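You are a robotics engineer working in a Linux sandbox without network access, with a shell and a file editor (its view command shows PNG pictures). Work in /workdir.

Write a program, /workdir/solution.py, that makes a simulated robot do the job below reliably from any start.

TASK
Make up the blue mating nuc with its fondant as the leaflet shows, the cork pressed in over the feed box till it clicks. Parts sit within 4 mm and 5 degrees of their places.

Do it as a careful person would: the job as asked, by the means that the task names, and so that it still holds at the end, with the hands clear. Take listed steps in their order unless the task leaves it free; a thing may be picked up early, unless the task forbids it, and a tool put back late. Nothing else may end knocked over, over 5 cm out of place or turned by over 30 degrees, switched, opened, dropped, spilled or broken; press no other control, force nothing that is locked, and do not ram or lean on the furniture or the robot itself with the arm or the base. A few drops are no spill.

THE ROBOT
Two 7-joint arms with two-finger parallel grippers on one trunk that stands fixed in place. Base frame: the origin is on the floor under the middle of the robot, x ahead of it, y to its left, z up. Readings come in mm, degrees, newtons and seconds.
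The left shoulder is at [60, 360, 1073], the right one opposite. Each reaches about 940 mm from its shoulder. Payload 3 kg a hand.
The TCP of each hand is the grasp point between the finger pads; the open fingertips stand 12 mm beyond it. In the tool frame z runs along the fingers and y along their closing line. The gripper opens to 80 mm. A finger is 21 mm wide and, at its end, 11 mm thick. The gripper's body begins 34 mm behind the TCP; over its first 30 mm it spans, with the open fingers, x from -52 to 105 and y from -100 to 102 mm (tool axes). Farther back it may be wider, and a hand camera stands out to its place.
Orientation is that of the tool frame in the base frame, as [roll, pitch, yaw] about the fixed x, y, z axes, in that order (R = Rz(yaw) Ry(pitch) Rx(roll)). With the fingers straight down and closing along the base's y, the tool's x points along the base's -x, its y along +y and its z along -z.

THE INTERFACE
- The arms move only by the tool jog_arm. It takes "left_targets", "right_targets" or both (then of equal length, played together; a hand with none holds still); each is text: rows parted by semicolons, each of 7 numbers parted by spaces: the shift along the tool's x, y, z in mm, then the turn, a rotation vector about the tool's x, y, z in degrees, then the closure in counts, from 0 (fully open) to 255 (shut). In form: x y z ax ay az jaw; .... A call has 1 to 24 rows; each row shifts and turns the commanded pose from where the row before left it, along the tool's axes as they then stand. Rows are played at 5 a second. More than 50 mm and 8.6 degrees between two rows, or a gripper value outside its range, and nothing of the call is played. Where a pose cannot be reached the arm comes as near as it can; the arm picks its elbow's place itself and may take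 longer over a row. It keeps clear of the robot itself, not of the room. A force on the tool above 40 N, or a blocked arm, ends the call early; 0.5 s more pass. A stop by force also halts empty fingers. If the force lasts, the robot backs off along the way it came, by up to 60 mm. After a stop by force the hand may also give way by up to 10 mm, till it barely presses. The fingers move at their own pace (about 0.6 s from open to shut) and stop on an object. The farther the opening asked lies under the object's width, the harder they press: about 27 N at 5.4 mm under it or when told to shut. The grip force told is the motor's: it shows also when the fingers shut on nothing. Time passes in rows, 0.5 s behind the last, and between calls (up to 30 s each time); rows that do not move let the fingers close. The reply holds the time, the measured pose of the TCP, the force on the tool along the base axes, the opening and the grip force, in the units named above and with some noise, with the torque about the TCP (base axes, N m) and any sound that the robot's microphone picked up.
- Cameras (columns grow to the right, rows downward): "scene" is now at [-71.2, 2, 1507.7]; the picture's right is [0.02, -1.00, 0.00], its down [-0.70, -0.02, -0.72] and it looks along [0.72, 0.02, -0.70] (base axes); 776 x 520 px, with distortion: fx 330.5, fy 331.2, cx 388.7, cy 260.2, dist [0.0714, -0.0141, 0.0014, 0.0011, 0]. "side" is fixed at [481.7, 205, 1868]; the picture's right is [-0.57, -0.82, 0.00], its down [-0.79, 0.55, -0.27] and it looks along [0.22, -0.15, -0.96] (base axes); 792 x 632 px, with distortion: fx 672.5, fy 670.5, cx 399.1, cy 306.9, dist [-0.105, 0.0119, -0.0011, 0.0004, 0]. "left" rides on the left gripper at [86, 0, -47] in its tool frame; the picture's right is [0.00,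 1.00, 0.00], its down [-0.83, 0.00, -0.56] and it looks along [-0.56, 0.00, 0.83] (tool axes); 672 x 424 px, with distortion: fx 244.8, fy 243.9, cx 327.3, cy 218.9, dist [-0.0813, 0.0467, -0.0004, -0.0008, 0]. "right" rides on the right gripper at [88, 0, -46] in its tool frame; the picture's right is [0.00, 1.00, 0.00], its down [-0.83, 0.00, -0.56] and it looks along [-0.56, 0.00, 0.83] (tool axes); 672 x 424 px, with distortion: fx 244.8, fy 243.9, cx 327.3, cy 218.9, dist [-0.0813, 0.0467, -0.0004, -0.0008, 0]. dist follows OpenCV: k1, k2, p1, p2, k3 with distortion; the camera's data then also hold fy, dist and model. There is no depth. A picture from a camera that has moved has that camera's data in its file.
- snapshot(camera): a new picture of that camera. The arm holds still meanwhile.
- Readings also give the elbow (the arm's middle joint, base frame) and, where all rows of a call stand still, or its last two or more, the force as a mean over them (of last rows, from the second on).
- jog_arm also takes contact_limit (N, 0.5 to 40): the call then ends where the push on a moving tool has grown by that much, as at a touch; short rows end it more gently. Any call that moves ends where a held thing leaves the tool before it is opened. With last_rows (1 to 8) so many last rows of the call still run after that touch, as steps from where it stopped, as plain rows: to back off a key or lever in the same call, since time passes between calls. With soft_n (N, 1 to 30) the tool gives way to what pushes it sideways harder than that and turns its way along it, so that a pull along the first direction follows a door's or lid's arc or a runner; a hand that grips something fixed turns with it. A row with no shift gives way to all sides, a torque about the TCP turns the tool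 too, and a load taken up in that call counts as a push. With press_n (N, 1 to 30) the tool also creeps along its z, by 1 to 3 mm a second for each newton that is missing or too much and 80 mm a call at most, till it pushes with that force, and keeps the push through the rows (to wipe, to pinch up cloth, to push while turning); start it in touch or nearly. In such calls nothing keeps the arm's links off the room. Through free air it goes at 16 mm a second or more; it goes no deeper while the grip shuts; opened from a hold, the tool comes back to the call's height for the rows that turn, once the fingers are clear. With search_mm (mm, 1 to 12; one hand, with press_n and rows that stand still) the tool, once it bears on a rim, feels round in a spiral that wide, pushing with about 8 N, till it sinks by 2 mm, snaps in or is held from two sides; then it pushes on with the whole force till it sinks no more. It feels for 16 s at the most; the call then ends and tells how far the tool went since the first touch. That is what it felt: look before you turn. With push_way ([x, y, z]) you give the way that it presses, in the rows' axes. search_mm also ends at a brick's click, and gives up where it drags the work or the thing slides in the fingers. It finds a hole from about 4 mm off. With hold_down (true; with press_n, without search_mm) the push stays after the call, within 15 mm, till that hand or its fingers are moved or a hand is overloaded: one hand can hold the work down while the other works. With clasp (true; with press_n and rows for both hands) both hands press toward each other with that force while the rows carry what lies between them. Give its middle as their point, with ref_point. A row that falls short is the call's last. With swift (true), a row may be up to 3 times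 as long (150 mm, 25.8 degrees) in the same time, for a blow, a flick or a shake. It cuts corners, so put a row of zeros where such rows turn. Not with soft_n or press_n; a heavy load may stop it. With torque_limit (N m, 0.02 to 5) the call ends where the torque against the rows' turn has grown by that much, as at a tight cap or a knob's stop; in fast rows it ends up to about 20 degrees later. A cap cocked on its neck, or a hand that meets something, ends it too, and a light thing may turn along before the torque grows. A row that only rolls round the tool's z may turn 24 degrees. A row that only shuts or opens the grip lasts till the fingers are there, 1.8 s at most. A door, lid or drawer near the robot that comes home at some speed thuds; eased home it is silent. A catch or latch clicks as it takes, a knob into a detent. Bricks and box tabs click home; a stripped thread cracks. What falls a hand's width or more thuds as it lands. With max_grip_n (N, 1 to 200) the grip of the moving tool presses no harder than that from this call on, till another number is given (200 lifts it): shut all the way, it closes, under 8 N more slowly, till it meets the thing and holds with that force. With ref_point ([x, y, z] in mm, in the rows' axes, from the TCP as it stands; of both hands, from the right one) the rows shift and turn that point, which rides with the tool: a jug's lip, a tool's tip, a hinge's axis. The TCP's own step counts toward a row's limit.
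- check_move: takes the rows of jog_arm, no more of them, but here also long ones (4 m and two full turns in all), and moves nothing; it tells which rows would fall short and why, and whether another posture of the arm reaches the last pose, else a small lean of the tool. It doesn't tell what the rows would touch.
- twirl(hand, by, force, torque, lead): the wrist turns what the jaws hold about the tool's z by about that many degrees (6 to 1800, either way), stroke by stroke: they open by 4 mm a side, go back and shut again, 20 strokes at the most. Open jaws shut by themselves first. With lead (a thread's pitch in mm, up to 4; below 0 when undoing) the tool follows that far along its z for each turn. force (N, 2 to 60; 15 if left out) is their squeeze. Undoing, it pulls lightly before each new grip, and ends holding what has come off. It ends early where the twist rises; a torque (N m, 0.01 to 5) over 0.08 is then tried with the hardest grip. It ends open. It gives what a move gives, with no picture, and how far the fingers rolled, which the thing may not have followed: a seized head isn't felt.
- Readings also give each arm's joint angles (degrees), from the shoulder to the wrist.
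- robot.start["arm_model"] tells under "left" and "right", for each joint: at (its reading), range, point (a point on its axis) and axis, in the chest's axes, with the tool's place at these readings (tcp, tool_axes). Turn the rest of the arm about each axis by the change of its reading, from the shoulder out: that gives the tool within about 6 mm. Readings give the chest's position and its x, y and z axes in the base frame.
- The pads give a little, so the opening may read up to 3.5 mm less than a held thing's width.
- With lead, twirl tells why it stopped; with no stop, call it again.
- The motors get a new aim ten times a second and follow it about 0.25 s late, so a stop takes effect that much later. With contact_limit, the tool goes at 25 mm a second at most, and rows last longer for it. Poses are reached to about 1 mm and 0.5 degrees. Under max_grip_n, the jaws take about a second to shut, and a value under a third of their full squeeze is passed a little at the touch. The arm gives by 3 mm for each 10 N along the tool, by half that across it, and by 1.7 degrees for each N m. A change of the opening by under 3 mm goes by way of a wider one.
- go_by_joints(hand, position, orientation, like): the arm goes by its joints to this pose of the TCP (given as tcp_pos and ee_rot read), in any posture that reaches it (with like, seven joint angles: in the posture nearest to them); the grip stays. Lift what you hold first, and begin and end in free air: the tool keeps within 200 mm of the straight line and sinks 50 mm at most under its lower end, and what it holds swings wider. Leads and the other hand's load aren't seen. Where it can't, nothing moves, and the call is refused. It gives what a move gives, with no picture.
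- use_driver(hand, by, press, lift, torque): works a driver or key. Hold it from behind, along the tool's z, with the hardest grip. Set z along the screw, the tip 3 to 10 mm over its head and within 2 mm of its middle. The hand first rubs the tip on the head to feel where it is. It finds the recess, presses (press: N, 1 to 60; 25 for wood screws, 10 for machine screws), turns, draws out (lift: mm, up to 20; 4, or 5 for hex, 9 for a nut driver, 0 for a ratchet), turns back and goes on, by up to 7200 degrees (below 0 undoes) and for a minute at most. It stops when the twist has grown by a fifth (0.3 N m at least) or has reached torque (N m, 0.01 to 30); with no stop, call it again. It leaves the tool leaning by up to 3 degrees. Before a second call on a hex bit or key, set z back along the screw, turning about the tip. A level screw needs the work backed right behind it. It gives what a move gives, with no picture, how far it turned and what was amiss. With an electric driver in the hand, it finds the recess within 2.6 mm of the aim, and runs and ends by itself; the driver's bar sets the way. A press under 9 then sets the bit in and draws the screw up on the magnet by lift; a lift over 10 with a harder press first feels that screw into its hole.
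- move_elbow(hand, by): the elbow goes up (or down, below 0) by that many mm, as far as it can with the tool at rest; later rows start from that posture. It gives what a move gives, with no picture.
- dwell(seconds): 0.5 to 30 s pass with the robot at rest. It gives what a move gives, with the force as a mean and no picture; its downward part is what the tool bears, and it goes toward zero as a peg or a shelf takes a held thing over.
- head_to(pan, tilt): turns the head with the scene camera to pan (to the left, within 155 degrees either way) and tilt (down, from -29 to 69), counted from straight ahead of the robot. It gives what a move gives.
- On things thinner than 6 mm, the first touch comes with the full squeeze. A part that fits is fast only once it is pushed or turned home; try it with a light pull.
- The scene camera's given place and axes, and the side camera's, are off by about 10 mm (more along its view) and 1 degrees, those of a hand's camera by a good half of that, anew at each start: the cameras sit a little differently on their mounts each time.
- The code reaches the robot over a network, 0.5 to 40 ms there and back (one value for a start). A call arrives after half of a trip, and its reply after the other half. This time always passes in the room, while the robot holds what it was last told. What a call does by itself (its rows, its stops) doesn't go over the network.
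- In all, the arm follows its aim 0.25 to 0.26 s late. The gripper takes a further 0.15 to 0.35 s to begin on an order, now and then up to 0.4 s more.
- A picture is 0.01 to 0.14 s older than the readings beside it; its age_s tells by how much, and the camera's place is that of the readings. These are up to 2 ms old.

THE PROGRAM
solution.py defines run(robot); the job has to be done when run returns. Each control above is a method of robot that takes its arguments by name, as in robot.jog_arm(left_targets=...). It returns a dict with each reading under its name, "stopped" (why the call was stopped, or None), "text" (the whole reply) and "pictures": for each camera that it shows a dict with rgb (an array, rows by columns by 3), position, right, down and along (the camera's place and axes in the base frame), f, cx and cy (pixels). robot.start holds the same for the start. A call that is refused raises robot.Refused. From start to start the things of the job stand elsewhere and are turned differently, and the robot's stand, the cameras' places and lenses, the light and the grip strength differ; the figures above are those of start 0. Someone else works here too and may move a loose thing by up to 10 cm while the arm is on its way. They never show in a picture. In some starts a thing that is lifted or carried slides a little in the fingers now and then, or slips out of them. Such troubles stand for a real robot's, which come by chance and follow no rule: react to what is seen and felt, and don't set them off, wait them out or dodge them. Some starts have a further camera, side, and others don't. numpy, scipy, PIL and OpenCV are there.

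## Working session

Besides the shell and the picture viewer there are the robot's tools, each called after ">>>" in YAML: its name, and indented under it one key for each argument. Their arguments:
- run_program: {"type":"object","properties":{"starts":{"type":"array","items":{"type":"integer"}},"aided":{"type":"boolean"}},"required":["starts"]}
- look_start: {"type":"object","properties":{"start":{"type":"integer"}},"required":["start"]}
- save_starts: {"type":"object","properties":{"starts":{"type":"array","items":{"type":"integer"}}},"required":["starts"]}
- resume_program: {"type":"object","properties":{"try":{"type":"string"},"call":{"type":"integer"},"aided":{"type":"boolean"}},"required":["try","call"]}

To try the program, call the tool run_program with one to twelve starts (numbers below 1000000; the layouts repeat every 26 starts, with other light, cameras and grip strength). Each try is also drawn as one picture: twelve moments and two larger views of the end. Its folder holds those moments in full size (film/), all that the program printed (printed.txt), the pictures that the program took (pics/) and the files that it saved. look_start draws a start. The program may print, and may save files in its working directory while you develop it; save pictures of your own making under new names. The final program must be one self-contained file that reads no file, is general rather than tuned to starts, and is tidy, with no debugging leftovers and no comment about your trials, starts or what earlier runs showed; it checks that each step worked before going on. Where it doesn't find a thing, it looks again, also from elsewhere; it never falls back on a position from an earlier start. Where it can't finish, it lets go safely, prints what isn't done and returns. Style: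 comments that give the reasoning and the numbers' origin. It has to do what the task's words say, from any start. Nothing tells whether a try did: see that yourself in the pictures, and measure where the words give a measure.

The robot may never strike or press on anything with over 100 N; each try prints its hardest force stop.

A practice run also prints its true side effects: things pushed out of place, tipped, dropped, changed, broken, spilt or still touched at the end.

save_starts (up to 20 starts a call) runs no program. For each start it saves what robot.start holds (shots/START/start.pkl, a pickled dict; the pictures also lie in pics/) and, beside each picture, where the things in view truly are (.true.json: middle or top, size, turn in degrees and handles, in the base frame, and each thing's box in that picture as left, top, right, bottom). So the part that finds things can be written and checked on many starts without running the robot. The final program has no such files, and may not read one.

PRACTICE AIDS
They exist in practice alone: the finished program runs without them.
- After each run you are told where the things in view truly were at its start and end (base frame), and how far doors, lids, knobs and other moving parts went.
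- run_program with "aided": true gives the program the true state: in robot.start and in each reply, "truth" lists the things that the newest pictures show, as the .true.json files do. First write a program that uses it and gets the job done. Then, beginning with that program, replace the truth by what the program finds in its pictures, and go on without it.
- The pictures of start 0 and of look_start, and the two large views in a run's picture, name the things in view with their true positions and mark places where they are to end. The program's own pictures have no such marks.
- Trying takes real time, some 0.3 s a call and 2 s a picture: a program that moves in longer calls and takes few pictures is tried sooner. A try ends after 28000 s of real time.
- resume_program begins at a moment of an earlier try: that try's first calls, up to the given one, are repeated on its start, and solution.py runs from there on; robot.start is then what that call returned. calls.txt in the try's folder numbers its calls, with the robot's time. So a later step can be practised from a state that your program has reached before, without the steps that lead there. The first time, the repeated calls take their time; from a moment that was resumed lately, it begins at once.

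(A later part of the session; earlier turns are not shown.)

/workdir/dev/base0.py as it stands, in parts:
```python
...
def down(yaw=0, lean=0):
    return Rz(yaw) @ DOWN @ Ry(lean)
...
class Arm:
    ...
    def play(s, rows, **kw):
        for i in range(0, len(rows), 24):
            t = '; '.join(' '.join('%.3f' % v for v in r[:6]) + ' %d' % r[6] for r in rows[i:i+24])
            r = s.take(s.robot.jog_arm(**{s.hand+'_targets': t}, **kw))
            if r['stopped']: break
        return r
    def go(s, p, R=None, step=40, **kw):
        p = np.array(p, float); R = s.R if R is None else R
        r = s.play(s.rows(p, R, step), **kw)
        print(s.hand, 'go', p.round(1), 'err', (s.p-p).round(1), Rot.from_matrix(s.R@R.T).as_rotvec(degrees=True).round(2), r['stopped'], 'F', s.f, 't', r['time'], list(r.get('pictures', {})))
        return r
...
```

```bash
cd /workdir; python3 - <<'E'
import cv2,numpy as np
P='runs/005_start0/pics/'
ims=[cv2.imread(P+n+'_left.png')[::-1,::-1] for n in ['072','081']]
cv2.imwrite('tmp/h.png',cv2.resize(np.hstack([i[:,100:580] for i in ims]),None,fx=1.8,fy=1.8,interpolation=cv2.INTER_CUBIC))
E
cat dev/base0.py > solution.py; cat >> solution.py <<'E'
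def run(robot):
    A = Arm(robot, 'right'); L = Arm(robot, 'left')
    A.go([650, -100, 980], down(183, 20))
    R0 = A.R.copy(); c = np.zeros(3); log=[]
    def rel(d, n=1, rv=(0,0,0), **kw):
        nonlocal c
        d = np.array(d, float); c = c + d
        A.play([list(R0.T @ d / n) + list(rv) + [A.jaw]] * n, **kw)
        log.append(list(c) + list(A.p) + list(A.r['right_ee_rot']) + [A.r['time']])
    for i in range(30): rel([0, 0.2, 0])
    for i in range(30): rel([0, -0.2, 0])
    for i in range(30): rel([0, 0.01*(-1)**i, 0])
    for i in range(20): rel([0, 0, -2], contact_limit=3)
    for i in range(20): rel([0, 0, 2], 4)
    for i in range(15): rel([0, 0, 0], rv=(0.1,0,0))
    for i in range(15): rel([0, 0, 0], rv=(0,0,0.1))
    np.save('log.npy', np.array(log))
E
```

```text
(no output)
```

View /workdir/tmp/h.png

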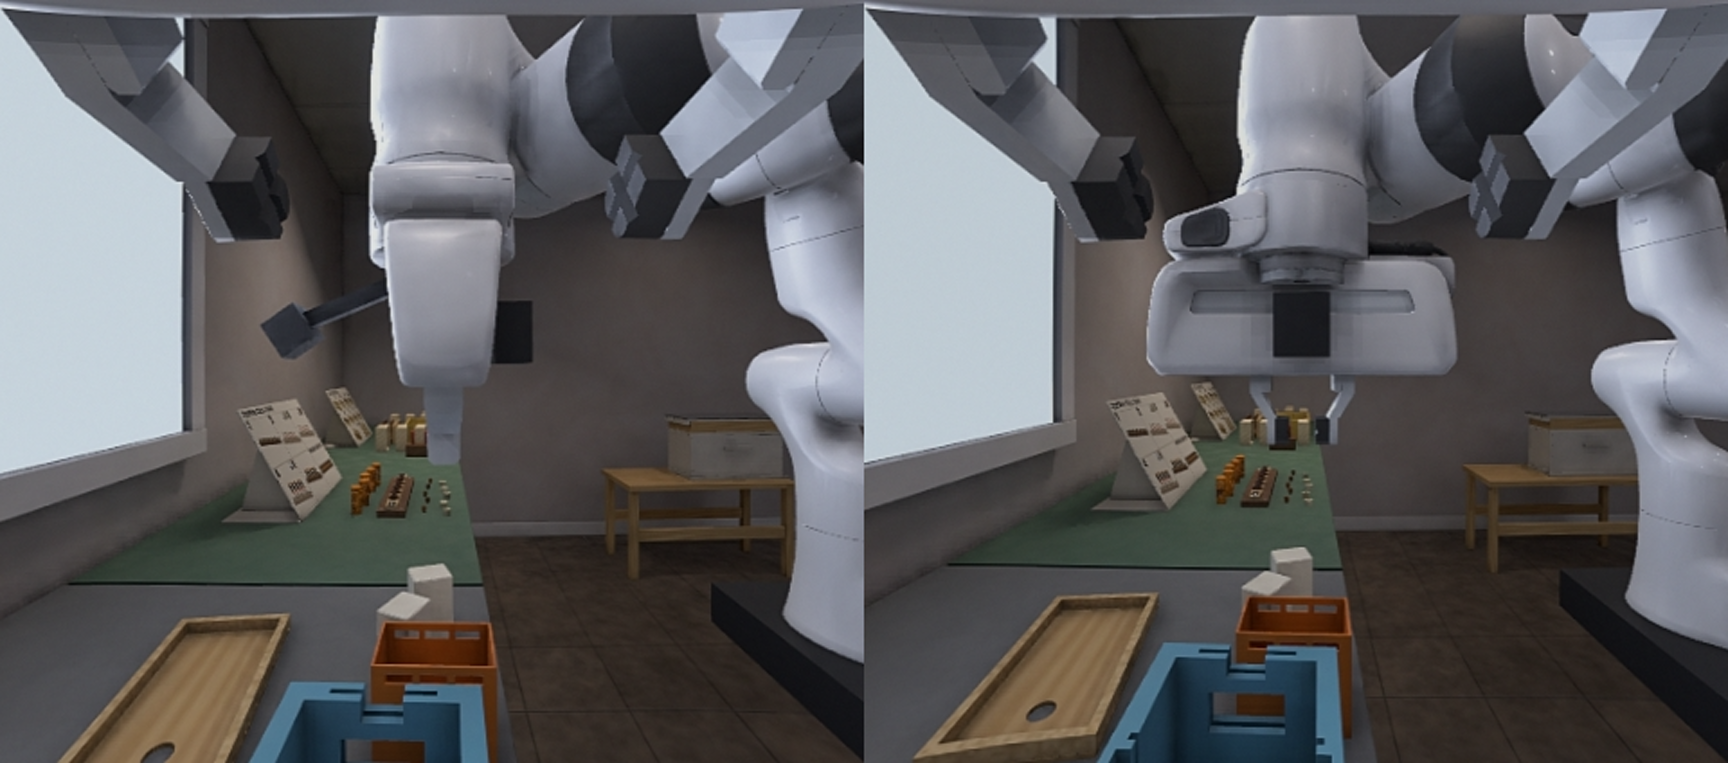

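>>> run_program:
  starts: [0]
  aided: true

```text
start 0: the program ran to its end; ended at 145 s after 161 calls; force stops 0; side effects: none; picture: runs/006_start0/film.png
truly, at the start (base frame, mm): mating nuc middle [648.0, 25.0, 800.0], turned -92.0 degrees; comb frame middle [653.0, 388.0, 811.0], turned -87.0 degrees; comb frame middle [655.0, 343.0, 811.0], turned -87.0 degrees; comb frame middle [657.0, 298.0, 811.0], turned -87.0 degrees; comb frame middle [660.0, 253.0, 811.0], turned -87.0 degrees; entrance gate middle [815.0, 87.0, 801.0], turned -80.0 degrees; queen excluder middle [825.0, 33.0, 799.0], turned -80.0 degrees; vent screen middle [834.0, -22.0, 780.0], turned -80.0 degrees; feed box middle [609.0, -191.0, 790.0], turned -92.0 degrees; fondant block middle [618.0, -368.0, 783.0], turned -164.0 degrees; fondant block middle [645.0, -286.0, 783.0], turned -120.0 degrees; inner cover middle [868.0, -251.0, 750.0], turned 96.0 degrees; nuc roof middle [858.0, 320.0, 769.0], turned 87.0 degrees; cork middle [703.0, -150.0, 750.0], turned -82.0 degrees; frame stand middle [656.0, 320.0, 796.0], turned -87.0 degrees
truly, at the end (base frame, mm): mating nuc middle [648.0, 25.0, 800.0], turned -92.0 degrees; comb frame middle [653.0, 388.0, 811.0], turned -87.0 degrees; comb frame middle [655.0, 343.0, 811.0], turned -87.0 degrees; comb frame middle [657.0, 298.0, 811.0], turned -87.0 degrees; comb frame middle [660.0, 253.0, 811.0], turned -87.0 degrees; entrance gate middle [815.0, 87.0, 801.0], turned -80.0 degrees; queen excluder middle [825.0, 33.0, 799.0], turned -80.0 degrees; vent screen middle [834.0, -22.0, 780.0], turned -80.0 degrees; feed box middle [609.0, -191.0, 790.0], turned -92.0 degrees; fondant block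 middle [618.0, -368.0, 783.0], turned -164.0 degrees; fondant block middle [645.0, -286.0, 783.0], turned -120.0 degrees; inner cover middle [868.0, -251.0, 750.0], turned 96.0 degrees; nuc roof middle [858.0, 320.0, 769.0], turned 87.0 degrees; cork middle [703.0, -150.0, 750.0], turned -82.0 degrees; slotted block middle [825.0, 31.0, 753.0], turned -80.0 degrees; frame stand middle [656.0, 320.0, 796.0], turned -87.0 degrees
right go [ 650. -100.  980.] err [-31.7  -8.6  25.3] [-6.2  -0.32 36.08] None F [ 0.3 -0.7 -0.9] t 6.2 []
```

```bash
cd /workdir; python3 - <<'E'
import numpy as np
np.set_printoptions(suppress=True,linewidth=200,precision=2)
L=np.load('runs/006_start0/log.npy')
d=L[:,3:6]-L[:,:3]; d-=d[0]
for a,b in [(0,30),(30,60),(60,90),(90,110),(110,130)]:
    print('cmd y',L[a:b,1]); print('x',L[a:b,3]);print('y',L[a:b,4]);print('z',L[a:b,5]);print()
print(L[130:,3:9])
E
```

```text
cmd y [0.2 0.4 0.6 0.8 1.  1.2 1.4 1.6 1.8 2.  2.2 2.4 2.6 2.8 3.  3.2 3.4 3.6 3.8 4.  4.2 4.4 4.6 4.8 5.  5.2 5.4 5.6 5.8 6. ]
x [618.1 618.2 618.1 617.8 617.9 617.9 617.9 618.1 618.  617.4 617.9 617.8 617.9 617.9 617.9 618.9 618.2 618.2 617.4 617.  617.  617.  617.  616.9 615.8 616.9 616.9 616.9 616.9 617. ]
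y [-107.4 -107.5 -105.5 -106.2 -106.5 -106.6 -106.7 -106.  -106.  -106.8 -107.  -107.1 -107.1 -107.1 -106.1 -106.1 -105.8 -103.1 -105.6 -102.5 -102.5 -102.5  -99.6 -100.9 -101.  -100.9 -100.9 -100.9
 -100.9 -100.9]
z [1005.1 1004.5 1005.6 1004.7 1005.7 1006.  1005.7 1004.9 1004.8 1005.7 1005.8 1005.8 1005.8 1005.8 1006.9 1006.9 1006.2 1005.1 1005.3 1005.1 1005.1 1005.2 1004.2 1004.4 1004.7 1004.9 1004.9 1004.9
 1004.9 1005. ]

cmd y [ 5.8  5.6  5.4  5.2  5.   4.8  4.6  4.4  4.2  4.   3.8  3.6  3.4  3.2  3.   2.8  2.6  2.4  2.2  2.   1.8  1.6  1.4  1.2  1.   0.8  0.6  0.4  0.2 -0. ]
x [617.1 617.  616.9 617.  617.  617.2 616.  616.2 616.2 617.3 617.3 616.  617.  618.2 617.7 617.7 617.9 617.9 617.9 617.9 617.6 617.4 617.6 617.6 617.6 617.6 617.7 618.  617.7 617.6]
y [-100.   -99.  -100.2 -100.2 -101.1 -101.2 -100.1 -100.2 -101.2 -101.1 -101.1 -101.2 -101.2 -102.3 -101.8 -101.8 -102.7 -102.7 -102.7 -102.7 -103.7 -103.8 -103.6 -103.8 -103.8 -103.8 -104.9 -103.7
 -104.6 -104.9]
z [1004.9 1005.7 1004.9 1005.8 1006.1 1005.7 1004.6 1004.7 1004.6 1004.6 1004.6 1004.7 1004.7 1004.6 1004.7 1004.7 1004.7 1003.7 1003.7 1003.7 1003.7 1004.8 1003.7 1004.1 1004.1 1004.1 1004.3 1004.1
 1004.3 1005.1]

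cmd y [ 0.01 -0.    0.01 -0.    0.01 -0.    0.01 -0.    0.01 -0.    0.01 -0.    0.01 -0.    0.01 -0.    0.01 -0.    0.01 -0.    0.01 -0.    0.01 -0.    0.01 -0.    0.01 -0.    0.01 -0.  ]
x [617.7 617.7 617.7 617.7 617.7 617.7 617.7 617.7 617.7 617.7 617.7 617.7 617.7 617.7 617.7 617.7 617.7 617.7 617.7 617.7 617.7 617.7 617.7 617.7 617.7 617.7 617.7 617.7 617.7 617.7]
y [-104.9 -104.9 -104.9 -104.9 -104.9 -104.9 -104.9 -104.9 -104.9 -104.9 -104.9 -104.9 -104.9 -104.9 -104.9 -104.9 -104.9 -104.9 -104.9 -104.9 -104.9 -104.9 -104.9 -104.9 -104.9 -104.9 -104.9 -104.9
 -104.9 -104.9]
z [1005.1 1005.1 1005.1 1005.1 1005.1 1005.1 1005.1 1005.1 1005.1 1005.1 1005.1 1005.1 1005.1 1005.1 1005.1 1005.1 1005.1 1005.1 1005.1 1005.1 1005.1 1005.1 1005.1 1005.1 1005.1 1005.1 1005.1 1005.1
 1005.1 1005.1]

cmd y [-0. -0. -0. -0. -0. -0. -0. -0. -0. -0. -0. -0. -0. -0. -0. -0. -0. -0. -0. -0.]
x [616.7 616.3 617.4 617.3 618.1 618.2 618.3 618.2 618.3 618.1 618.2 618.1 618.2 618.1 618.3 618.1 618.  618.6 618.4 618.7]
y [-104.7 -105.8 -105.1 -105.  -105.  -105.7 -105.9 -105.9 -104.9 -105.9 -105.9 -105.7 -104.7 -104.8 -104.9 -104.8 -104.  -104.1 -105.2 -105.3]
z [1002.8 1000.9  999.   997.2  995.1  992.7  990.4  988.6  986.6  984.2  982.2  980.2  978.1  975.7  974.1  972.1  969.8  968.7  966.4  965.4]

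cmd y [-0. -0. -0. -0. -0. -0. -0. -0. -0. -0. -0. -0. -0. -0. -0. -0. -0. -0. -0. -0.]
x [618.6 618.6 618.7 618.6 619.7 619.7 618.6 619.7 620.6 620.2 620.5 620.4 620.5 622.5 621.5 621.4 623.7 622.5 621.9 622.7]
y [-105.8 -104.8 -104.9 -104.4 -105.6 -105.6 -104.6 -105.4 -105.5 -104.8 -105.5 -105.6 -105.5 -105.8 -105.5 -105.5 -105.6 -105.1 -105.4 -105.4]
z [ 965.9  967.9  971.4  972.7  974.   977.1  979.4  982.4  985.4  985.8  988.5  990.5  992.4  994.5  996.5  998.9 1000.9 1003.9 1006.  1007.8]

[[ 623.1 -106.6 1007.8  173.8  -17.9   41.7]
 [ 623.  -105.6 1007.8  173.8  -17.9   41.7]
 [ 621.8 -105.5 1007.7  173.8  -18.    41.7]
 [ 621.8 -105.5 1007.7  173.8  -17.9   41.7]
 [ 622.7 -104.7 1007.9  174.3  -17.9   41.5]
 [ 622.8 -105.  1007.7  174.3  -17.9   41.5]
 [ 622.8 -105.  1007.7  174.3  -17.9   41.5]
 [ 622.8 -105.  1007.7  174.3  -17.9   41.5]
 [ 622.8 -104.9 1007.7  174.3  -17.9   41.5]
 [ 622.6 -104.5 1007.7  174.8  -17.8   41.8]
 [ 622.6 -104.6 1007.7  174.8  -17.8   41.8]
 [ 622.6 -104.6 1007.7  174.8  -17.8   41.8]
 [ 622.6 -104.6 1007.7  174.8  -17.8   41.8]
 [ 622.6 -104.6 1007.7  174.8  -17.8   41.8]
 [ 623.3 -105.2 1007.8  175.3  -17.8   41.7]
 [ 623.3 -105.5 1007.7  175.3  -17.8   41.6]
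 [ 623.3 -105.5 1007.7  175.3  -17.8   41.6]
 [ 622.5 -105.4 1007.5  175.3  -17.8   41.6]
 [ 622.5 -105.4 1007.5  175.3  -17.8   41.6]
 [ 622.4 -105.3 1007.6  175.3  -17.8   41.1]
 [ 622.4 -105.4 1007.5  175.3  -17.8   41.1]
 [ 622.3 -105.6 1008.8  175.3  -17.8   41.1]
 [ 622.4 -106.3 1008.5  175.3  -17.8   41.2]
 [ 622.4 -105.9 1008.5  175.3  -17.8   41.1]
 [ 622.5 -105.9 1007.6  175.7  -18.1   41. ]
 [ 623.2 -107.5 1008.7  175.7  -18.1   40.5]
 [ 623.2 -107.5 1008.7  175.7  -18.1   40.5]
 [ 622.9 -108.3 1008.4  175.7  -18.1   40.5]
 [ 622.1 -106.1 1007.7  175.5  -18.1   41. ]
 [ 622.4 -105.8 1007.9  175.6  -18.1   41. ]]
```

```bash
cd /workdir
cat > dev/util.py <<'E'
import json,glob,os,pickle
import numpy as np,cv2
np.set_printoptions(suppress=True,linewidth=200,precision=2)
def load(path):
    d=json.load(open(path.replace('.png','.json')))
    d={k:(np.array(v) if isinstance(v,list) else v) for k,v in d.items()}
    d['rgb']=cv2.imread(path)[:,:,::-1].copy()
    return d
def truth(s):
    th={}
    for g in sorted(glob.glob(f'/workdir/shots/{s%26}/pics/*true.json')):
        for t in json.load(open(g))['things']:
            th[(t['name'],tuple(t['centre']))]=t
    return [t for k,t in sorted(th.items())]
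def proj(d,P):
    R=np.array([d['right'],d['down'],d['along']]);Q=(P-d['position'])@R.T
    x,y=Q[...,0]/Q[...,2],Q[...,1]/Q[...,2];k1,k2,p1,p2,k3=d['dist'];r=x*x+y*y
    g=1+r*(k1+r*(k2+r*k3))
    return np.stack([d['f']*(x*g+2*p1*x*y+p2*(r+2*x*x))+d['cx'],d['fy']*(y*g+p1*(r+2*y*y)+2*p2*x*y)+d['cy']],-1)
E
python3 - <<'E'
import sys;sys.path.insert(0,'dev')
from util import *
out=[]
for n in ['036','040']:
    d=load(f'runs/004_start0/pics/{n}_right.png')
    a=np.radians(-92);ex=np.array([np.cos(a),np.sin(a),0]);ey=np.array([-np.sin(a),np.cos(a),0])
    c=np.array([648,25,860])+12*ex
    s=5
    u,v=np.meshgrid(np.arange(-140*s,140*s)/s,np.arange(-80*s,80*s)/s)
    uv=proj(d,c+u[...,None]*ex-v[...,None]*ey).astype(np.float32)
    im=cv2.remap(d['rgb'][:,:,::-1],uv[...,0],uv[...,1],cv2.INTER_CUBIC).copy()
    for x in range(-140,140,10): cv2.line(im,((x+140)*s,0),((x+140)*s,15 if x%50 else 30),(0,0,255))
    out.append(im)
cv2.imwrite('tmp/a.png',np.vstack(out))
E
```

```text
(no output)
```

View /workdir/tmp/a.png

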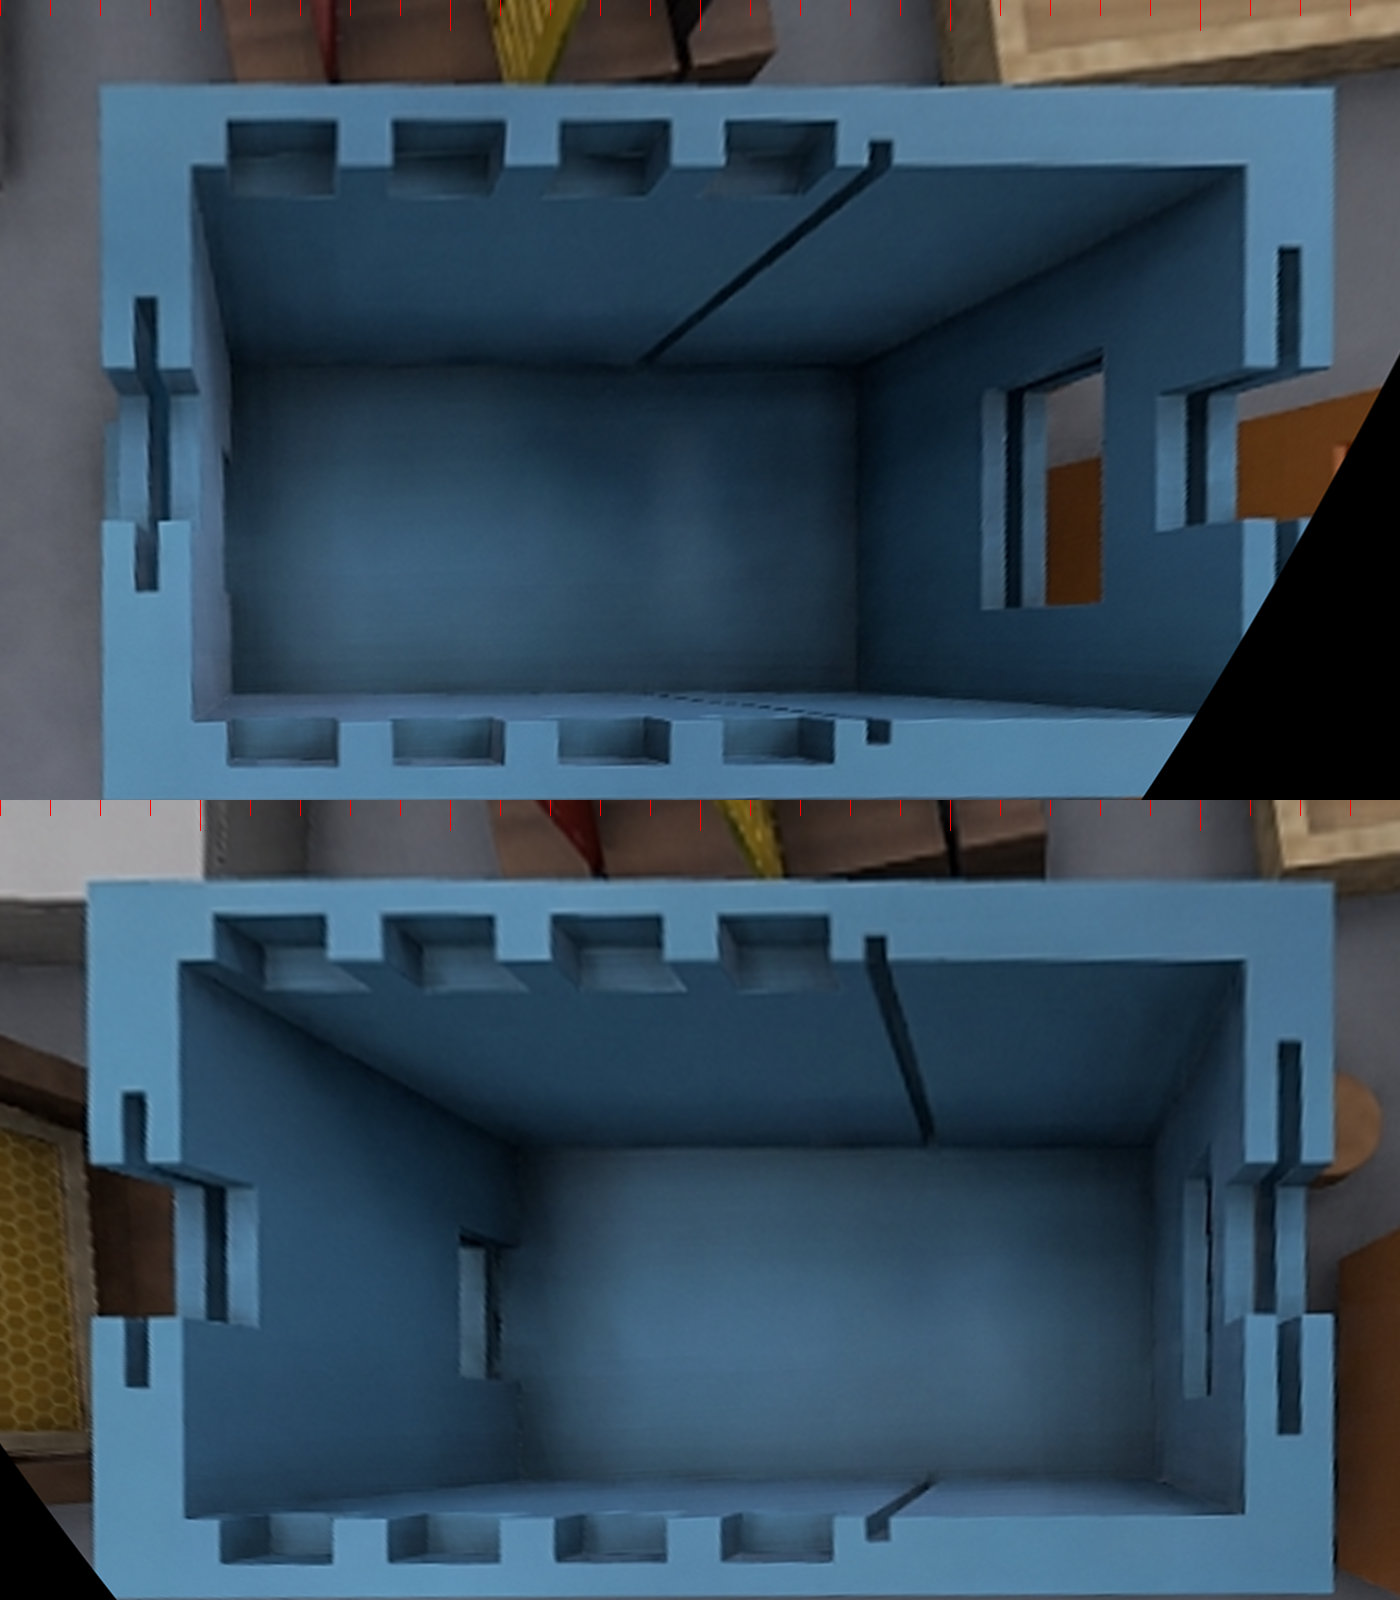

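```bash
cd /workdir
cat > dev/p1_geom.py <<'E'
import itertools

import cv2
import numpy as np
from scipy.spatial.transform import Rotation

# ---------------------------------------------------------------------------
# Poses (4 x 4 matrices; mm and degrees throughout)
# ---------------------------------------------------------------------------
UP = np.array([0.0, 0.0, 1.0])


def shift(x=0.0, y=0.0, z=0.0):
    pose = np.eye(4)
    pose[:3, 3] = x, y, z
    return pose


def turn(x=0.0, y=0.0, z=0.0):
    """Pose that turns by the rotation vector (x, y, z)."""
    pose = np.eye(4)
    pose[:3, :3] = cv2.Rodrigues(np.radians([x, y, z], dtype=float))[0]
    return pose


def nudge(six):
    return shift(*six[:3]) @ turn(*six[3:])


def inverse(pose):
    back = np.eye(4)
    back[:3, :3] = pose[:3, :3].T
    back[:3, 3] = -pose[:3, :3].T @ pose[:3, 3]
    return back


def apply(pose, points):
    return np.asarray(points, float) @ pose[:3, :3].T + pose[:3, 3]


def six_of(pose):
    """Shift and rotation vector of a pose: the inverse of nudge."""
    return np.r_[pose[:3, 3], Rotation.from_matrix(pose[:3, :3]).as_rotvec(degrees=True)]


def heading(pose):
    return np.degrees(np.arctan2(pose[1, 0], pose[0, 0]))


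def wrap(angle):
    return (angle + 180.0) % 360.0 - 180.0


def norm(vector):
    return float(np.linalg.norm(vector))


# ---------------------------------------------------------------------------
# Solids made of boxes
# ---------------------------------------------------------------------------
def box(x, y, z):
    """A box from three ranges; a single number stands for plus and minus that."""
    return np.array([(-r, r) if np.isscalar(r) else r for r in (x, y, z)], float).T


def carve(blocks, hollows):
    """The boxes that are left when the hollows are cut out of the blocks."""
    for hollow in hollows:
        left = []
        for block in blocks:
            if np.any(block[0] >= hollow[1]) or np.any(block[1] <= hollow[0]):
                left.append(block)
                continue
            rest = block.copy()
            for axis, side in itertools.product((1, 0, 2), (0, 1)):
                if (rest[side, axis] - hollow[side, axis]) * (2 * side - 1) > 1e-6:
                    piece = rest.copy()
                    piece[1 - side, axis] = rest[side, axis] = hollow[side, axis]
                    left.append(piece)
        blocks = left
    return blocks


class Shape:
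    """A solid, with sample points along its convex edges for fitting it to pictures.

    rings are circular edges (x, y, z, radius); plain are boxes that hide what is
    behind them but show no clean edges; hull is what the hand has to keep clear of.
    """

    def __init__(self, blocks=(), hollows=(), rings=(), plain=(), hull=None, step=4.0):
        solid = carve(list(blocks), hollows)
        self.boxes = np.array(solid + list(plain))
        self.bounds = np.array([self.boxes[:, 0].min(0), self.boxes[:, 1].max(0)])
        self.hull = np.array(hull if hull is not None else [self.bounds])
        points, ways = [], []
        for block, axis, sides in itertools.product(solid, range(3), itertools.product((0, 1), (0, 1))):
            across = [k for k in range(3) if k != axis]
            length = block[1, axis] - block[0, axis]
            count = max(1, round(length / step))
            row = np.zeros((count, 3))
            row[:, axis] = block[0, axis] + (np.arange(count) + 0.5) * length / count
            row[:, across] = block[sides, across]
            # An edge is convex where just one of the four quadrants round it is solid.
            filled = np.zeros(count)
            for quadrant in itertools.product((-0.1, 0.1), repeat=2):
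                probe = row.copy()
                probe[:, across] += quadrant
                probe[:, axis] += 0.013
                filled += self.contains(probe)
            points += list(row[filled == 1])
            ways += [np.eye(3)[axis]] * int(np.sum(filled == 1))
        for x, y, z, radius in rings:
            for angle in np.linspace(0, 2 * np.pi, 40, endpoint=False):
                points.append([x + radius * np.cos(angle), y + radius * np.sin(angle), z])
                ways.append([-np.sin(angle), np.cos(angle), 0])
        self.points, self.ways = np.array(points), np.array(ways)

    def contains(self, points):
        inside = (points[:, None] > self.boxes[:, 0]) & (points[:, None] < self.boxes[:, 1])
        return inside.all(2).any(1)


def hidden(eye, points, pose, boxes, grow=0.0):
    """Which of the points the boxes (at that pose) hide from the eye."""
    back = inverse(pose)
    start = apply(back, eye)
    way = apply(back, points) - start
    way[np.abs(way) < 1e-9] = 1e-9
    one = (boxes[:, 0] - grow - start) / way[:, None]
    two = (boxes[:, 1] + grow - start) / way[:, None]
    enter, leave = np.minimum(one, two).max(2), np.maximum(one, two).min(2)
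    return ((enter < leave) & (enter < 1) & (leave > 0)).any(1)


def gap(pose_a, boxes_a, pose_b, boxes_b):
    """Least distance between two sets of boxes along a separating axis; below 0 if they overlap."""
    between = inverse(pose_a) @ pose_b
    spin = between[:3, :3]
    axes = np.vstack([np.eye(3), spin.T, np.cross(np.eye(3)[:, None], spin.T[None]).reshape(9, 3)])
    length = np.linalg.norm(axes, axis=1)
    axes = axes[length > 0.05] / length[length > 0.05, None]
    apart = (apply(between, boxes_b.mean(1))[None] - boxes_a.mean(1)[:, None]) @ axes.T
    reach_a = (boxes_a[:, 1] - boxes_a[:, 0]) / 2 @ np.abs(axes).T
    reach_b = (boxes_b[:, 1] - boxes_b[:, 0]) / 2 @ np.abs(axes @ spin).T
    return float((np.abs(apart) - reach_a[:, None] - reach_b[None]).max(2).min())


E
cat > dev/t_cal.py <<'E'
import sys;sys.path.insert(0,'dev')
from util import *
exec(open('dev/p1_geom.py').read())
from scipy.optimize import least_squares
def nuc_shape():
    hol=[box(105,55,(10,121)), box((-116.2,-111.8),29.2,(8,121)), box((111.8,116.2),39.2,(50,121)), box((30,34.4),60,(10,121)),
         box((-124,-104),15,(104,121)), box((104,124),15,(104,121))]+[box((x-11.2,x+11.2),64.3,(110,121)) for x in (-87,-54,-21,12)]
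    return Shape([box(123,71,(0,120))],hol,step=3)
S=nuc_shape(); print(len(S.boxes),len(S.points))
D=[load(f'runs/004_start0/pics/{n}_right.png') for n in ['033','036','040','043','047','051']]
def campose(d):
    T=np.eye(4);T[:3,:3]=Rotation.from_matrix(np.array([d['right'],d['down'],d['along']]).T).as_matrix();T[:3,3]=d['position'];return T
def pr(d,C,P,K):
    Q=apply(inverse(C),P)
    x,y=Q[...,0]/Q[...,2],Q[...,1]/Q[...,2];k1,k2,p1,p2,k3=d['dist']+np.r_[K[3:5],0,0,0];r=x*x+y*y
    g=1+r*(k1+r*(k2+r*k3))
    return np.stack([(d['f']+K[0])*(x*g+2*p1*x*y+p2*(r+2*x*x))+d['cx']+K[1],(d['fy']+K[0])*(y*g+p1*(r+2*y*y)+2*p2*x*y)+d['cy']+K[2]],-1)
T0=shift(648,25,740)@turn(z=-92)@shift(12)
top=S.points[:,2]>119.9
P0,W0=S.points[top],S.ways[top]
for free in ('none','z','K'):
  x=np.zeros(17)
  for w in (9,7,5,3,2,1.5,1.5):
    obs=[]
    for d in D:
        C=campose(d)@nudge(x[6:12]);T=T0@nudge(x[:6])
        P=apply(T,P0);uv=pr(d,C,P,x[12:]);t=pr(d,C,apply(T,P0+W0*.5),x[12:])-uv;t/=np.linalg.norm(t,axis=1)[:,None];n=t[:,::-1]*[1,-1]
        Q=apply(inverse(C),P)
        ok=(Q[:,2]>20)&(uv[:,0]>8)&(uv[:,0]<664)&(uv[:,1]>8)&(uv[:,1]<280)&(np.abs(Q[:,0]/Q[:,2])<1.5)
        s=np.arange(-w-1,w+1.01,.5)
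        g=uv[ok,None,None]+n[ok,None,None]*s[None,:,None,None]+t[ok,None,None]*np.array([-1,0,1])[None,None,:,None]
        g=g.astype(np.float32).reshape(ok.sum(),-1,2)
        pf=cv2.remap(d['rgb'].astype(np.float32),g[...,0],g[...,1],cv2.INTER_CUBIC).reshape(ok.sum(),len(s),3,3).mean(2)
        G=np.linalg.norm(pf[:,2:]-pf[:,:-2],axis=2);ss=s[1:-1]
        k=np.argmax(G[:,1:-1]*np.exp(-.5*(ss[1:-1]/w)**2),1)+1;i=np.arange(len(k))
        a,b,c=G[i,k-1],G[i,k],G[i,k+1];good=(b>=a)&(b>=c)&(b>8)
        off=ss[k]+.25*(a-c)/np.minimum(a-2*b+c,-1e-6)
        obs.append((d,P0[ok][good],n[ok][good],(uv[ok]+n[ok]*off[:,None])[good],W0[ok][good]))
    sig=np.r_[50,50,1e-3 if free=='none' else 20,1e-4,1e-4,20,10,10,10,2,2,2,[1e-5]*5]
    if free=='K': sig[12:]=[5,5,5,.1,.1]
    def res(x): return np.concatenate([((pr(d,campose(d)@nudge(x[6:12]),apply(T0@nudge(x[:6]),p),x[12:])-m)*n).sum(1) for d,p,n,m,_ in obs])
    x=least_squares(lambda z:np.r_[res(z*sig),z*.3],x/sig,loss='cauchy',f_scale=w/5).x*sig
  r=res(x);print(free,x.round(3),len(r),'med abs',np.median(np.abs(r)), [np.median(np.abs(q)).round(2) for q in np.split(r,np.cumsum([len(o[1]) for o in obs])[:-1])])
  if free=='none':
    # per edge offsets in mm
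    from collections import defaultdict
    E=defaultdict(list)
    for d,p,n,m,wy in obs:
        C=campose(d)@nudge(x[6:12]);T=T0@nudge(x[:6]);ax=np.where(wy[:,0]>.5,1,0);e=np.eye(3)[ax]
        u=pr(d,C,apply(T,p),x[12:]);j=((pr(d,C,apply(T,p+e),x[12:])-u)*n).sum(1);o=((m-u)*n).sum(1)/j
        for a,q,v in zip(ax,p,o):E[(int(a),round(float(q[a]),1))].append(v)
    print({k:round(float(np.median(v)),2) for k,v in sorted(E.items())})
E
python3 dev/t_cal.py
```

```text
61 1402
none [ 0.89 -0.43 -0.   -0.    0.    0.38  3.03  3.17  2.12  0.62 -0.13 -0.49  0.   -0.   -0.   -0.   -0.  ] 1115 med abs 0.35669978767605554 [np.float64(0.34), np.float64(0.36), np.float64(0.25), np.float64(0.56), np.float64(0.23), np.float64(0.6)]
{(0, -123.0): 0.05, (0, -116.2): -0.2, (0, -111.8): 0.05, (0, -105.0): -0.18, (0, -98.2): 0.13, (0, -75.8): -0.12, (0, -65.2): -0.07, (0, -42.8): 0.04, (0, -32.2): 0.13, (0, -9.8): 0.01, (0, 0.8): 0.08, (0, 23.2): -0.18, (0, 30.0): -0.65, (0, 34.4): -0.38, (0, 105.0): 0.2, (0, 111.8): -0.01, (0, 116.2): 0.18, (0, 123.0): 0.09, (1, -71.0): 0.05, (1, -64.3): 0.0, (1, -60.0): -0.62, (1, -55.0): -0.32, (1, -39.2): -0.65, (1, -15.0): -0.31, (1, 15.0): -0.37, (1, 55.0): -0.49, (1, 64.3): 0.13, (1, 71.0): -0.91}
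z [ -0.56  -1.01  24.29  -0.    -0.     2.21   3.16  15.33 -19.07   0.52   0.54  -2.03   0.     0.    -0.     0.     0.  ] 1578 med abs 0.20127910566011148 [np.float64(0.17), np.float64(0.18), np.float64(0.18), np.float64(1.02), np.float64(0.34), np.float64(0.51)]
K [ 1.01  0.19  0.35 -0.   -0.    0.4   2.48  8.28  4.18  0.55 -0.16 -0.34  0.59 -0.35 -1.34 -0.    0.  ] 2256 med abs 0.14253442948375047 [np.float64(0.12), np.float64(0.16), np.float64(0.15), np.float64(0.19), np.float64(0.16), np.float64(0.13)]
```

```bash
cd /workdir; cat > dev/p3_vision.py <<'E'
# ---------------------------------------------------------------------------
# Pictures, and fitting shapes to their edges
# ---------------------------------------------------------------------------
def sample(image, pixels):
    """Bilinear values of an image at an array of (column, row) places."""
    flat = pixels.reshape(-1, 2).astype(np.float32)
    count = len(flat)
    grid = np.resize(flat, (count // 1000 + 1, 1000, 2))  # remap takes no very long rows
    values = cv2.remap(image, grid, None, cv2.INTER_LINEAR, borderMode=cv2.BORDER_REPLICATE)
    return values.reshape(-1, *image.shape[2:])[:count].reshape(pixels.shape[:-1] + image.shape[2:])


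class View:
    """One picture of a hand camera.

    mount is a list whose one entry is the camera's measured mounting error, shared by
    all its pictures; screens are the (pose, boxes) of the hands that block the sight.
    """

    def __init__(self, picture, mount, screens):
        self.mount, self.screens = mount, screens
        self.told = shift(*picture["position"])
        axes = np.array([picture["right"], picture["down"], picture["along"]], float).T
        self.told[:3, :3] = Rotation.from_matrix(axes).as_matrix()
        self.focal = np.array([picture["f"], picture.get("fy", picture["f"])], float)
        self.middle = np.array([picture["cx"], picture["cy"]], float)
        self.dist = np.array(picture.get("dist", np.zeros(5)), float)
        self.rgb = np.asarray(picture["rgb"], np.float32)
        self.size = np.array(self.rgb.shape[1::-1])
        self.maps = {}

    @property
    def pose(self):
        return self.told @ self.mount[0]

    def project(self, points, pose=None):
        """Pixels of base points. Points behind or far beside the camera land off the picture."""
        local = apply(inverse(self.pose if pose is None else pose), points)
        flat = np.clip(local[..., :2] / np.maximum(local[..., 2:], 1.0), -3, 3)
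        x, y = flat[..., 0], flat[..., 1]
        k1, k2, p1, p2, k3 = self.dist
        r2 = x * x + y * y
        capped = np.minimum(r2, 3.0)  # the lens polynomial holds only out to the picture's corners
        radial = 1 + capped * (k1 + capped * (k2 + capped * k3))
        bent = np.stack([x * radial + 2 * p1 * x * y + p2 * (r2 + 2 * x * x),
                         y * radial + p1 * (r2 + 2 * y * y) + 2 * p2 * x * y], -1)
        return bent * self.focal + self.middle

    def within(self, pixels, margin=4):
        return ((pixels > margin) & (pixels < self.size - 1 - margin)).all(-1)

    def sees(self, points, others=()):
        """Which base points are in the picture, clear of the hands and of the other things."""
        seen = self.within(self.project(points))
        eye = self.pose[:3, 3]
        for pose, boxes in self.screens:
            seen[seen] = ~hidden(eye, points[seen], pose, boxes, grow=1.5)
        for pose, boxes in others:
            seen[seen] = ~hidden(eye, points[seen], pose, boxes, grow=-0.2)
        return seen

    def outline(self, shape, pose, others=()):
        """Indices of the shape's edge points that this view would show at that pose."""
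        return np.flatnonzero(self.sees(apply(pose, shape.points), [(pose, shape.boxes), *others]))

    def grain(self, blur):
        """Edge direction as (cos, sin) of its double angle, faded out where edges are faint.

        Logarithms make it the same in dim and bright light; 0.03 is a step of 3 % a pixel.
        """
        if blur not in self.maps:
            logs = cv2.GaussianBlur(np.log(self.rgb + 15), (0, 0), 0.7)
            gx, gy = (cv2.Sobel(logs, cv2.CV_32F, *order, scale=0.125) for order in ((1, 0), (0, 1)))
            xx, yy, xy = (gx * gx).mean(2), (gy * gy).mean(2), (gx * gy).mean(2)
            field = np.dstack([xx - yy, 2 * xy]) / (xx + yy + 0.03 ** 2)[..., None]
            self.maps[blur] = cv2.GaussianBlur(field, (0, 0), blur)
        return self.maps[blur]

    def agreement(self, points, ways, poses, blur):
        """For each pose, how well the picture's edges run along the given edge points (-1 to 1)."""
        world = points @ poses[:, :3, :3].transpose(0, 2, 1) + poses[:, None, :3, 3]
        pixels = self.project(world)
        along = self.project(world + ways @ poses[:, :3, :3].transpose(0, 2, 1)) - pixels
        tx, ty = along[..., 0], along[..., 1]
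        field = sample(self.grain(blur), pixels)
        score = ((ty * ty - tx * tx) * field[..., 0] - 2 * tx * ty * field[..., 1]) / (tx * tx + ty * ty + 1e-9)
        return (score * self.within(pixels)).mean(1)

    def edges(self, points, ways, reach):
        """Look across each edge point for a colour step within reach pixels.

        Gives which points have one, and for those the step's pixel and the edge's normal.
        """
        pixels = self.project(points)
        along = self.project(points + ways) - pixels
        along /= np.linalg.norm(along, axis=1, keepdims=True) + 1e-9
        normal = along[:, ::-1] * [1, -1]
        steps = np.arange(-reach - 1, reach + 1.01, 0.5)
        line = pixels[:, None] + normal[:, None] * steps[:, None]
        colour = sum(sample(self.rgb, line + k * along[:, None]) for k in (-1, 0, 1)) / 3
        slope = np.linalg.norm(colour[:, 2:] - colour[:, :-2], axis=2)
        before, here, after = slope[:, :-2], slope[:, 1:-1], slope[:, 2:]
        offsets = steps[2:-2]
        # 4 grey levels a pixel lies above the cameras' grain; near steps count more than far ones.
        worth = np.sqrt(here) * np.exp(-(offsets / reach) ** 2) * ((here >= before) & (here > after) & (here > 4))
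        rows, best = np.arange(len(points)), worth.argmax(1)
        found = worth[rows, best] > 0
        a, b, c = before[rows, best], here[rows, best], after[rows, best]
        offset = offsets[best] + 0.25 * (a - c) / np.minimum(a - 2 * b + c, -1e-6)
        return found, (pixels + normal * offset[:, None])[found], normal[found]


def spread(pose, frame, ranges):
    """All poses on a grid round pose; ranges maps a freedom of frame (0 to 5) to its values."""
    local = inverse(frame) @ pose
    grid = np.zeros((int(np.prod([len(v) for v in ranges.values()])), 6))
    grid[:, list(ranges)] = list(itertools.product(*ranges.values()))
    moves = np.tile(np.eye(4), (len(grid), 1, 1))
    moves[:, :3, :3] = Rotation.from_rotvec(grid[:, 3:], degrees=True).as_matrix()
    moves[:, :3, 3] = grid[:, :3]
    return frame @ moves @ local


def span(reach, step):
    return np.arange(-reach, reach + step / 2, step)


def sweep(views, shape, pose, frame, ranges, blur, others=()):
    """The pose of the grid whose edges agree best with the views."""
    poses = spread(pose, frame, ranges)
    total = np.zeros(len(poses))
    for view in views:
        shown = view.outline(shape, pose, others)
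        if len(shown):
            few = shown[::len(shown) // 150 + 1]
            total += len(shown) * view.agreement(shape.points[few], shape.ways[few], poses, blur)
    return poses[total.argmax()] if total.any() else pose


def matches(view, shape, pose, reach, others=()):
    """Edge points of the shape that are found in the view, their pixels and normals; and how many were sought."""
    shown = view.outline(shape, pose, others)
    if not len(shown):
        return np.zeros((0, 3)), np.zeros((0, 2)), np.zeros((0, 2)), 0
    found, pixels, normals = view.edges(apply(pose, shape.points[shown]), shape.ways[shown] @ pose[:3, :3].T, reach)
    return shape.points[shown][found], pixels, normals, len(shown)


def solve(misses, start, sigma, noise):
    """Gauss-Newton on pixel misses with Cauchy weights and a prior of sigma round zero."""
    x = start.copy()
    free = np.flatnonzero(sigma > 0)
    base = misses(x)
    slopes = np.array([(misses(x + 0.01 * np.eye(len(x))[k]) - base) / 0.01 for k in free]).T
    for _ in range(6):
        miss = base + slopes @ (x - start)[free]
        # Neighbouring points err together, so each counts as a quarter of a measurement.
        weight = 0.25 / (noise ** 2 + miss ** 2)
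        stiff = (slopes.T * weight) @ slopes + np.diag(sigma[free] ** -2.0)
        x[free] -= np.linalg.solve(stiff, slopes.T @ (weight * miss) + x[free] / sigma[free] ** 2)
    return x


def refine(views, shape, pose, frame, sigma, others=(), reaches=(3, 2, 1.5, 1.5), first=None):
    """Fit the pose to the views' edges, moving it in frame with a prior of sigma (6 numbers).

    The fit begins at first, if given, while the prior stays centred on pose.
    """
    local = inverse(frame) @ pose
    x = np.zeros(6) if first is None else six_of(inverse(frame) @ first @ inverse(local))
    for reach in reaches:
        seen = [(view, *matches(view, shape, frame @ nudge(x) @ local, reach, others)) for view in views]

        def misses(six):
            moved = frame @ nudge(six) @ local
            return np.concatenate([((view.project(apply(moved, points)) - pixels) * normals).sum(1)
                                   for view, points, pixels, normals, _ in seen])

        x = solve(misses, x, np.array(sigma, float), reach / 5)
    return frame @ nudge(x) @ local


def support(views, shape, pose, others=()):
    """The share of the shape's visible edge points that have an edge within 0.8 pixels."""
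    hits = sought = 0
    for view in views:
        points, pixels, normals, count = matches(view, shape, pose, 1.5, others)
        hits += np.sum(np.abs(((view.project(apply(pose, points)) - pixels) * normals).sum(1)) < 0.8)
        sought += count
    return hits / max(sought, 12)


def calibrate(views, shape, pose):
    """Find the cameras' mounting errors together with the pose of a shape that stands on the table.

    Each view is first fitted by itself, since the errors (about 6 mm and 0.6 degrees)
    put the edges further off than they can be matched in one go.
    """
    mounts = list({id(view.mount): view.mount for view in views}.values())
    own = []
    for view in views:
        alone = sweep([view], shape, pose, pose, {0: span(21, 3), 1: span(21, 3), 2: span(8, 4), 5: span(3, 1.5)}, 2.0)
        own.append(refine([view], shape, alone, alone, [9, 9, 9, 2, 2, 2], reaches=(5, 4, 3, 2, 1.5)))
    x = np.zeros(6 + 6 * len(mounts))
    sigma = np.array([30, 30, 0, 0, 0, 10] + [8, 8, 8, 1, 1, 1] * len(mounts), float)
    for noise in (5, 2, 0.6, 0.3, 0.3):
        seen = [(view, *matches(view, shape, alone, 1.5)) for view, alone in zip(views, own)]

        def misses(every):
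            errors = {id(mount): nudge(six) for mount, six in zip(mounts, every[6:].reshape(-1, 6))}
            moved = pose @ nudge(every[:6])
            return np.concatenate([
                ((view.project(apply(moved, points), view.told @ errors[id(view.mount)]) - pixels) * normals).sum(1)
                for view, points, pixels, normals, _ in seen])

        x = solve(misses, x, sigma, noise)
        if noise < 1:
            own = [pose @ nudge(x[:6])] * len(views)
            for mount, six in zip(mounts, x[6:].reshape(-1, 6)):
                mount[0] = nudge(six)
    return own[0]


E
cat > dev/p2_parts.py <<'E'
TABLE=740.
NUC = Shape([box(123,71,(0,120))],[box(105,55,(10,121)), box((-116.2,-111.8),29.2,(8,121)), box((111.8,116.2),39.2,(50,121)), box((30,34.4),60,(10,121)),
         box((-124,-104),15,(104,121)), box((104,124),15,(104,121))]+[box((x-11.2,x+11.2),64.3,(110,121)) for x in (-87,-54,-21,12)])
E
cat >> dev/util.py <<'E'
def draw(view,items,scale=2,others=True):
    im=cv2.resize(np.clip(view.rgb,0,255).astype(np.uint8)[:,:,::-1],None,fx=scale,fy=scale,interpolation=cv2.INTER_CUBIC).copy()
    for k,(shape,pose) in enumerate(items):
        oth=[(p,s.boxes) for j,(s,p) in enumerate(items) if j!=k] if others else []
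        idx=view.outline(shape,pose,oth)
        for u in view.project(shape.points[idx]@pose[:3,:3].T+pose[:3,3]):
            cv2.circle(im,tuple(np.round(((u+.5)*scale-.5)*16).astype(int)),16,[(0,255,0),(255,0,255),(0,0,255),(0,255,255)][k%4],-1,cv2.LINE_AA,4)
    return im
E
cat > dev/t_cal.py <<'E'
import sys,time;sys.path.insert(0,'dev')
from util import *
for f in ['p1_geom','p2_parts','p3_vision']: exec(open(f'dev/{f}.py').read())
D=[load(f'runs/004_start0/pics/{n}_right.png') for n in ['033','036','040','043','047','051']]
m=[np.eye(4)]
CAMP=shift(88,0,-46)@turn(y=-34.25)@turn(z=90)
V=[View(d,m,[]) for d in D]
FING=np.array([box(11,(38,55),(-10,13)),box(11,(-55,-38),(-10,13)),box(11,(42,70),(-35,-8)),box(11,(-70,-42),(-35,-8))])
for v in V: v.screens=[(v.told@inverse(CAMP),FING)]
T0=shift(648,25,740)@turn(z=-92)@shift(12)
t=time.time()
T=calibrate(V,NUC,T0); print(time.time()-t,six_of(T),six_of(m[0]),[round(support([v],NUC,T),2) for v in V])
for v in V:
    q=refine([v],NUC,T,T,[9,9,9,2,2,2]);q2=refine([v],NUC,T,T,[9,9,0,0,0,2]);print(six_of(inverse(T)@q),six_of(inverse(T)@q2))
from collections import defaultdict
E=defaultdict(list)
for v in V:
    p,px,n,_=matches(v,NUC,T,2.5)
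    idx=[np.flatnonzero((NUC.points==q).all(1))[0] for q in p];wy=NUC.ways[idx]
    ax=np.where(p[:,2]>119.9,np.where(wy[:,0]>.5,1,0),2);e=np.eye(3)[ax]
    u=v.project(apply(T,p));j=((v.project(apply(T,p+e))-u)*n).sum(1);o=((px-u)*n).sum(1)/j
    for a,q,w,o_ in zip(ax,p,wy,o):
        if w[2]<.5:E[(int(a),round(float(q[a]),1))].append(o_)
print({k:round(float(np.median(v)),2) for k,v in sorted(E.items())})
cv2.imwrite('tmp/a.png',np.vstack([draw(V[2],[(NUC,T)]),draw(V[5],[(NUC,T)])]))
E
python3 dev/t_cal.py
```

```text
3.4977688789367676 [647.71  12.07 740.    -0.    -0.   -91.61] [ 2.66  8.29  4.74  0.3  -0.15 -0.32] [np.float64(0.95), np.float64(0.93), np.float64(0.91), np.float64(0.85), np.float64(0.87), np.float64(0.95)]
[ 0.15 -0.41  0.08 -0.14 -0.01 -0.01] [ 0.14 -0.17  0.    0.    0.   -0.01]
[ 0.18  0.13 -0.17  0.03 -0.04 -0.02] [ 0.04  0.05  0.    0.    0.   -0.02]
[-0.04  0.06 -0.03  0.    0.12  0.04] [0.07 0.05 0.   0.   0.   0.02]
[-0.49  0.27  0.3   0.14  0.11  0.  ] [-0.33  0.11  0.    0.    0.   -0.03]
[-0.27 -0.23 -0.34 -0.15  0.05  0.05] [-0.11  0.02  0.    0.    0.    0.05]
[ 0.18  0.24 -0.03  0.08 -0.27  0.01] [-0.08  0.05  0.    0.    0.    0.04]
{(0, -123.0): 0.16, (0, -116.2): -0.12, (0, -111.8): 0.15, (0, -105.0): -0.05, (0, -98.2): 0.13, (0, -75.8): -0.0, (0, -65.2): 0.1, (0, -42.8): 0.02, (0, -32.2): 0.13, (0, -9.8): -0.05, (0, 0.8): 0.02, (0, 23.2): -0.01, (0, 30.0): -0.32, (0, 34.4): -0.04, (0, 105.0): 0.35, (0, 111.8): 0.04, (0, 116.2): 0.34, (0, 123.0): 0.03, (1, -71.0): 0.18, (1, -64.3): 0.17, (1, -60.0): -0.06, (1, -55.0): -0.12, (1, -15.0): -0.06, (1, 15.0): 0.05, (1, 55.0): 0.18, (1, 60.0): 0.03, (1, 64.3): -0.09, (1, 71.0): -0.06, (2, 0.0): 1.89, (2, 104.0): 0.09, (2, 110.0): -0.32}/workdir/dev/t_cal.py:21: RuntimeWarning: divide by zero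 encountered in divide
  u=v.project(apply(T,p));j=((v.project(apply(T,p+e))-u)*n).sum(1);o=((px-u)*n).sum(1)/j
```

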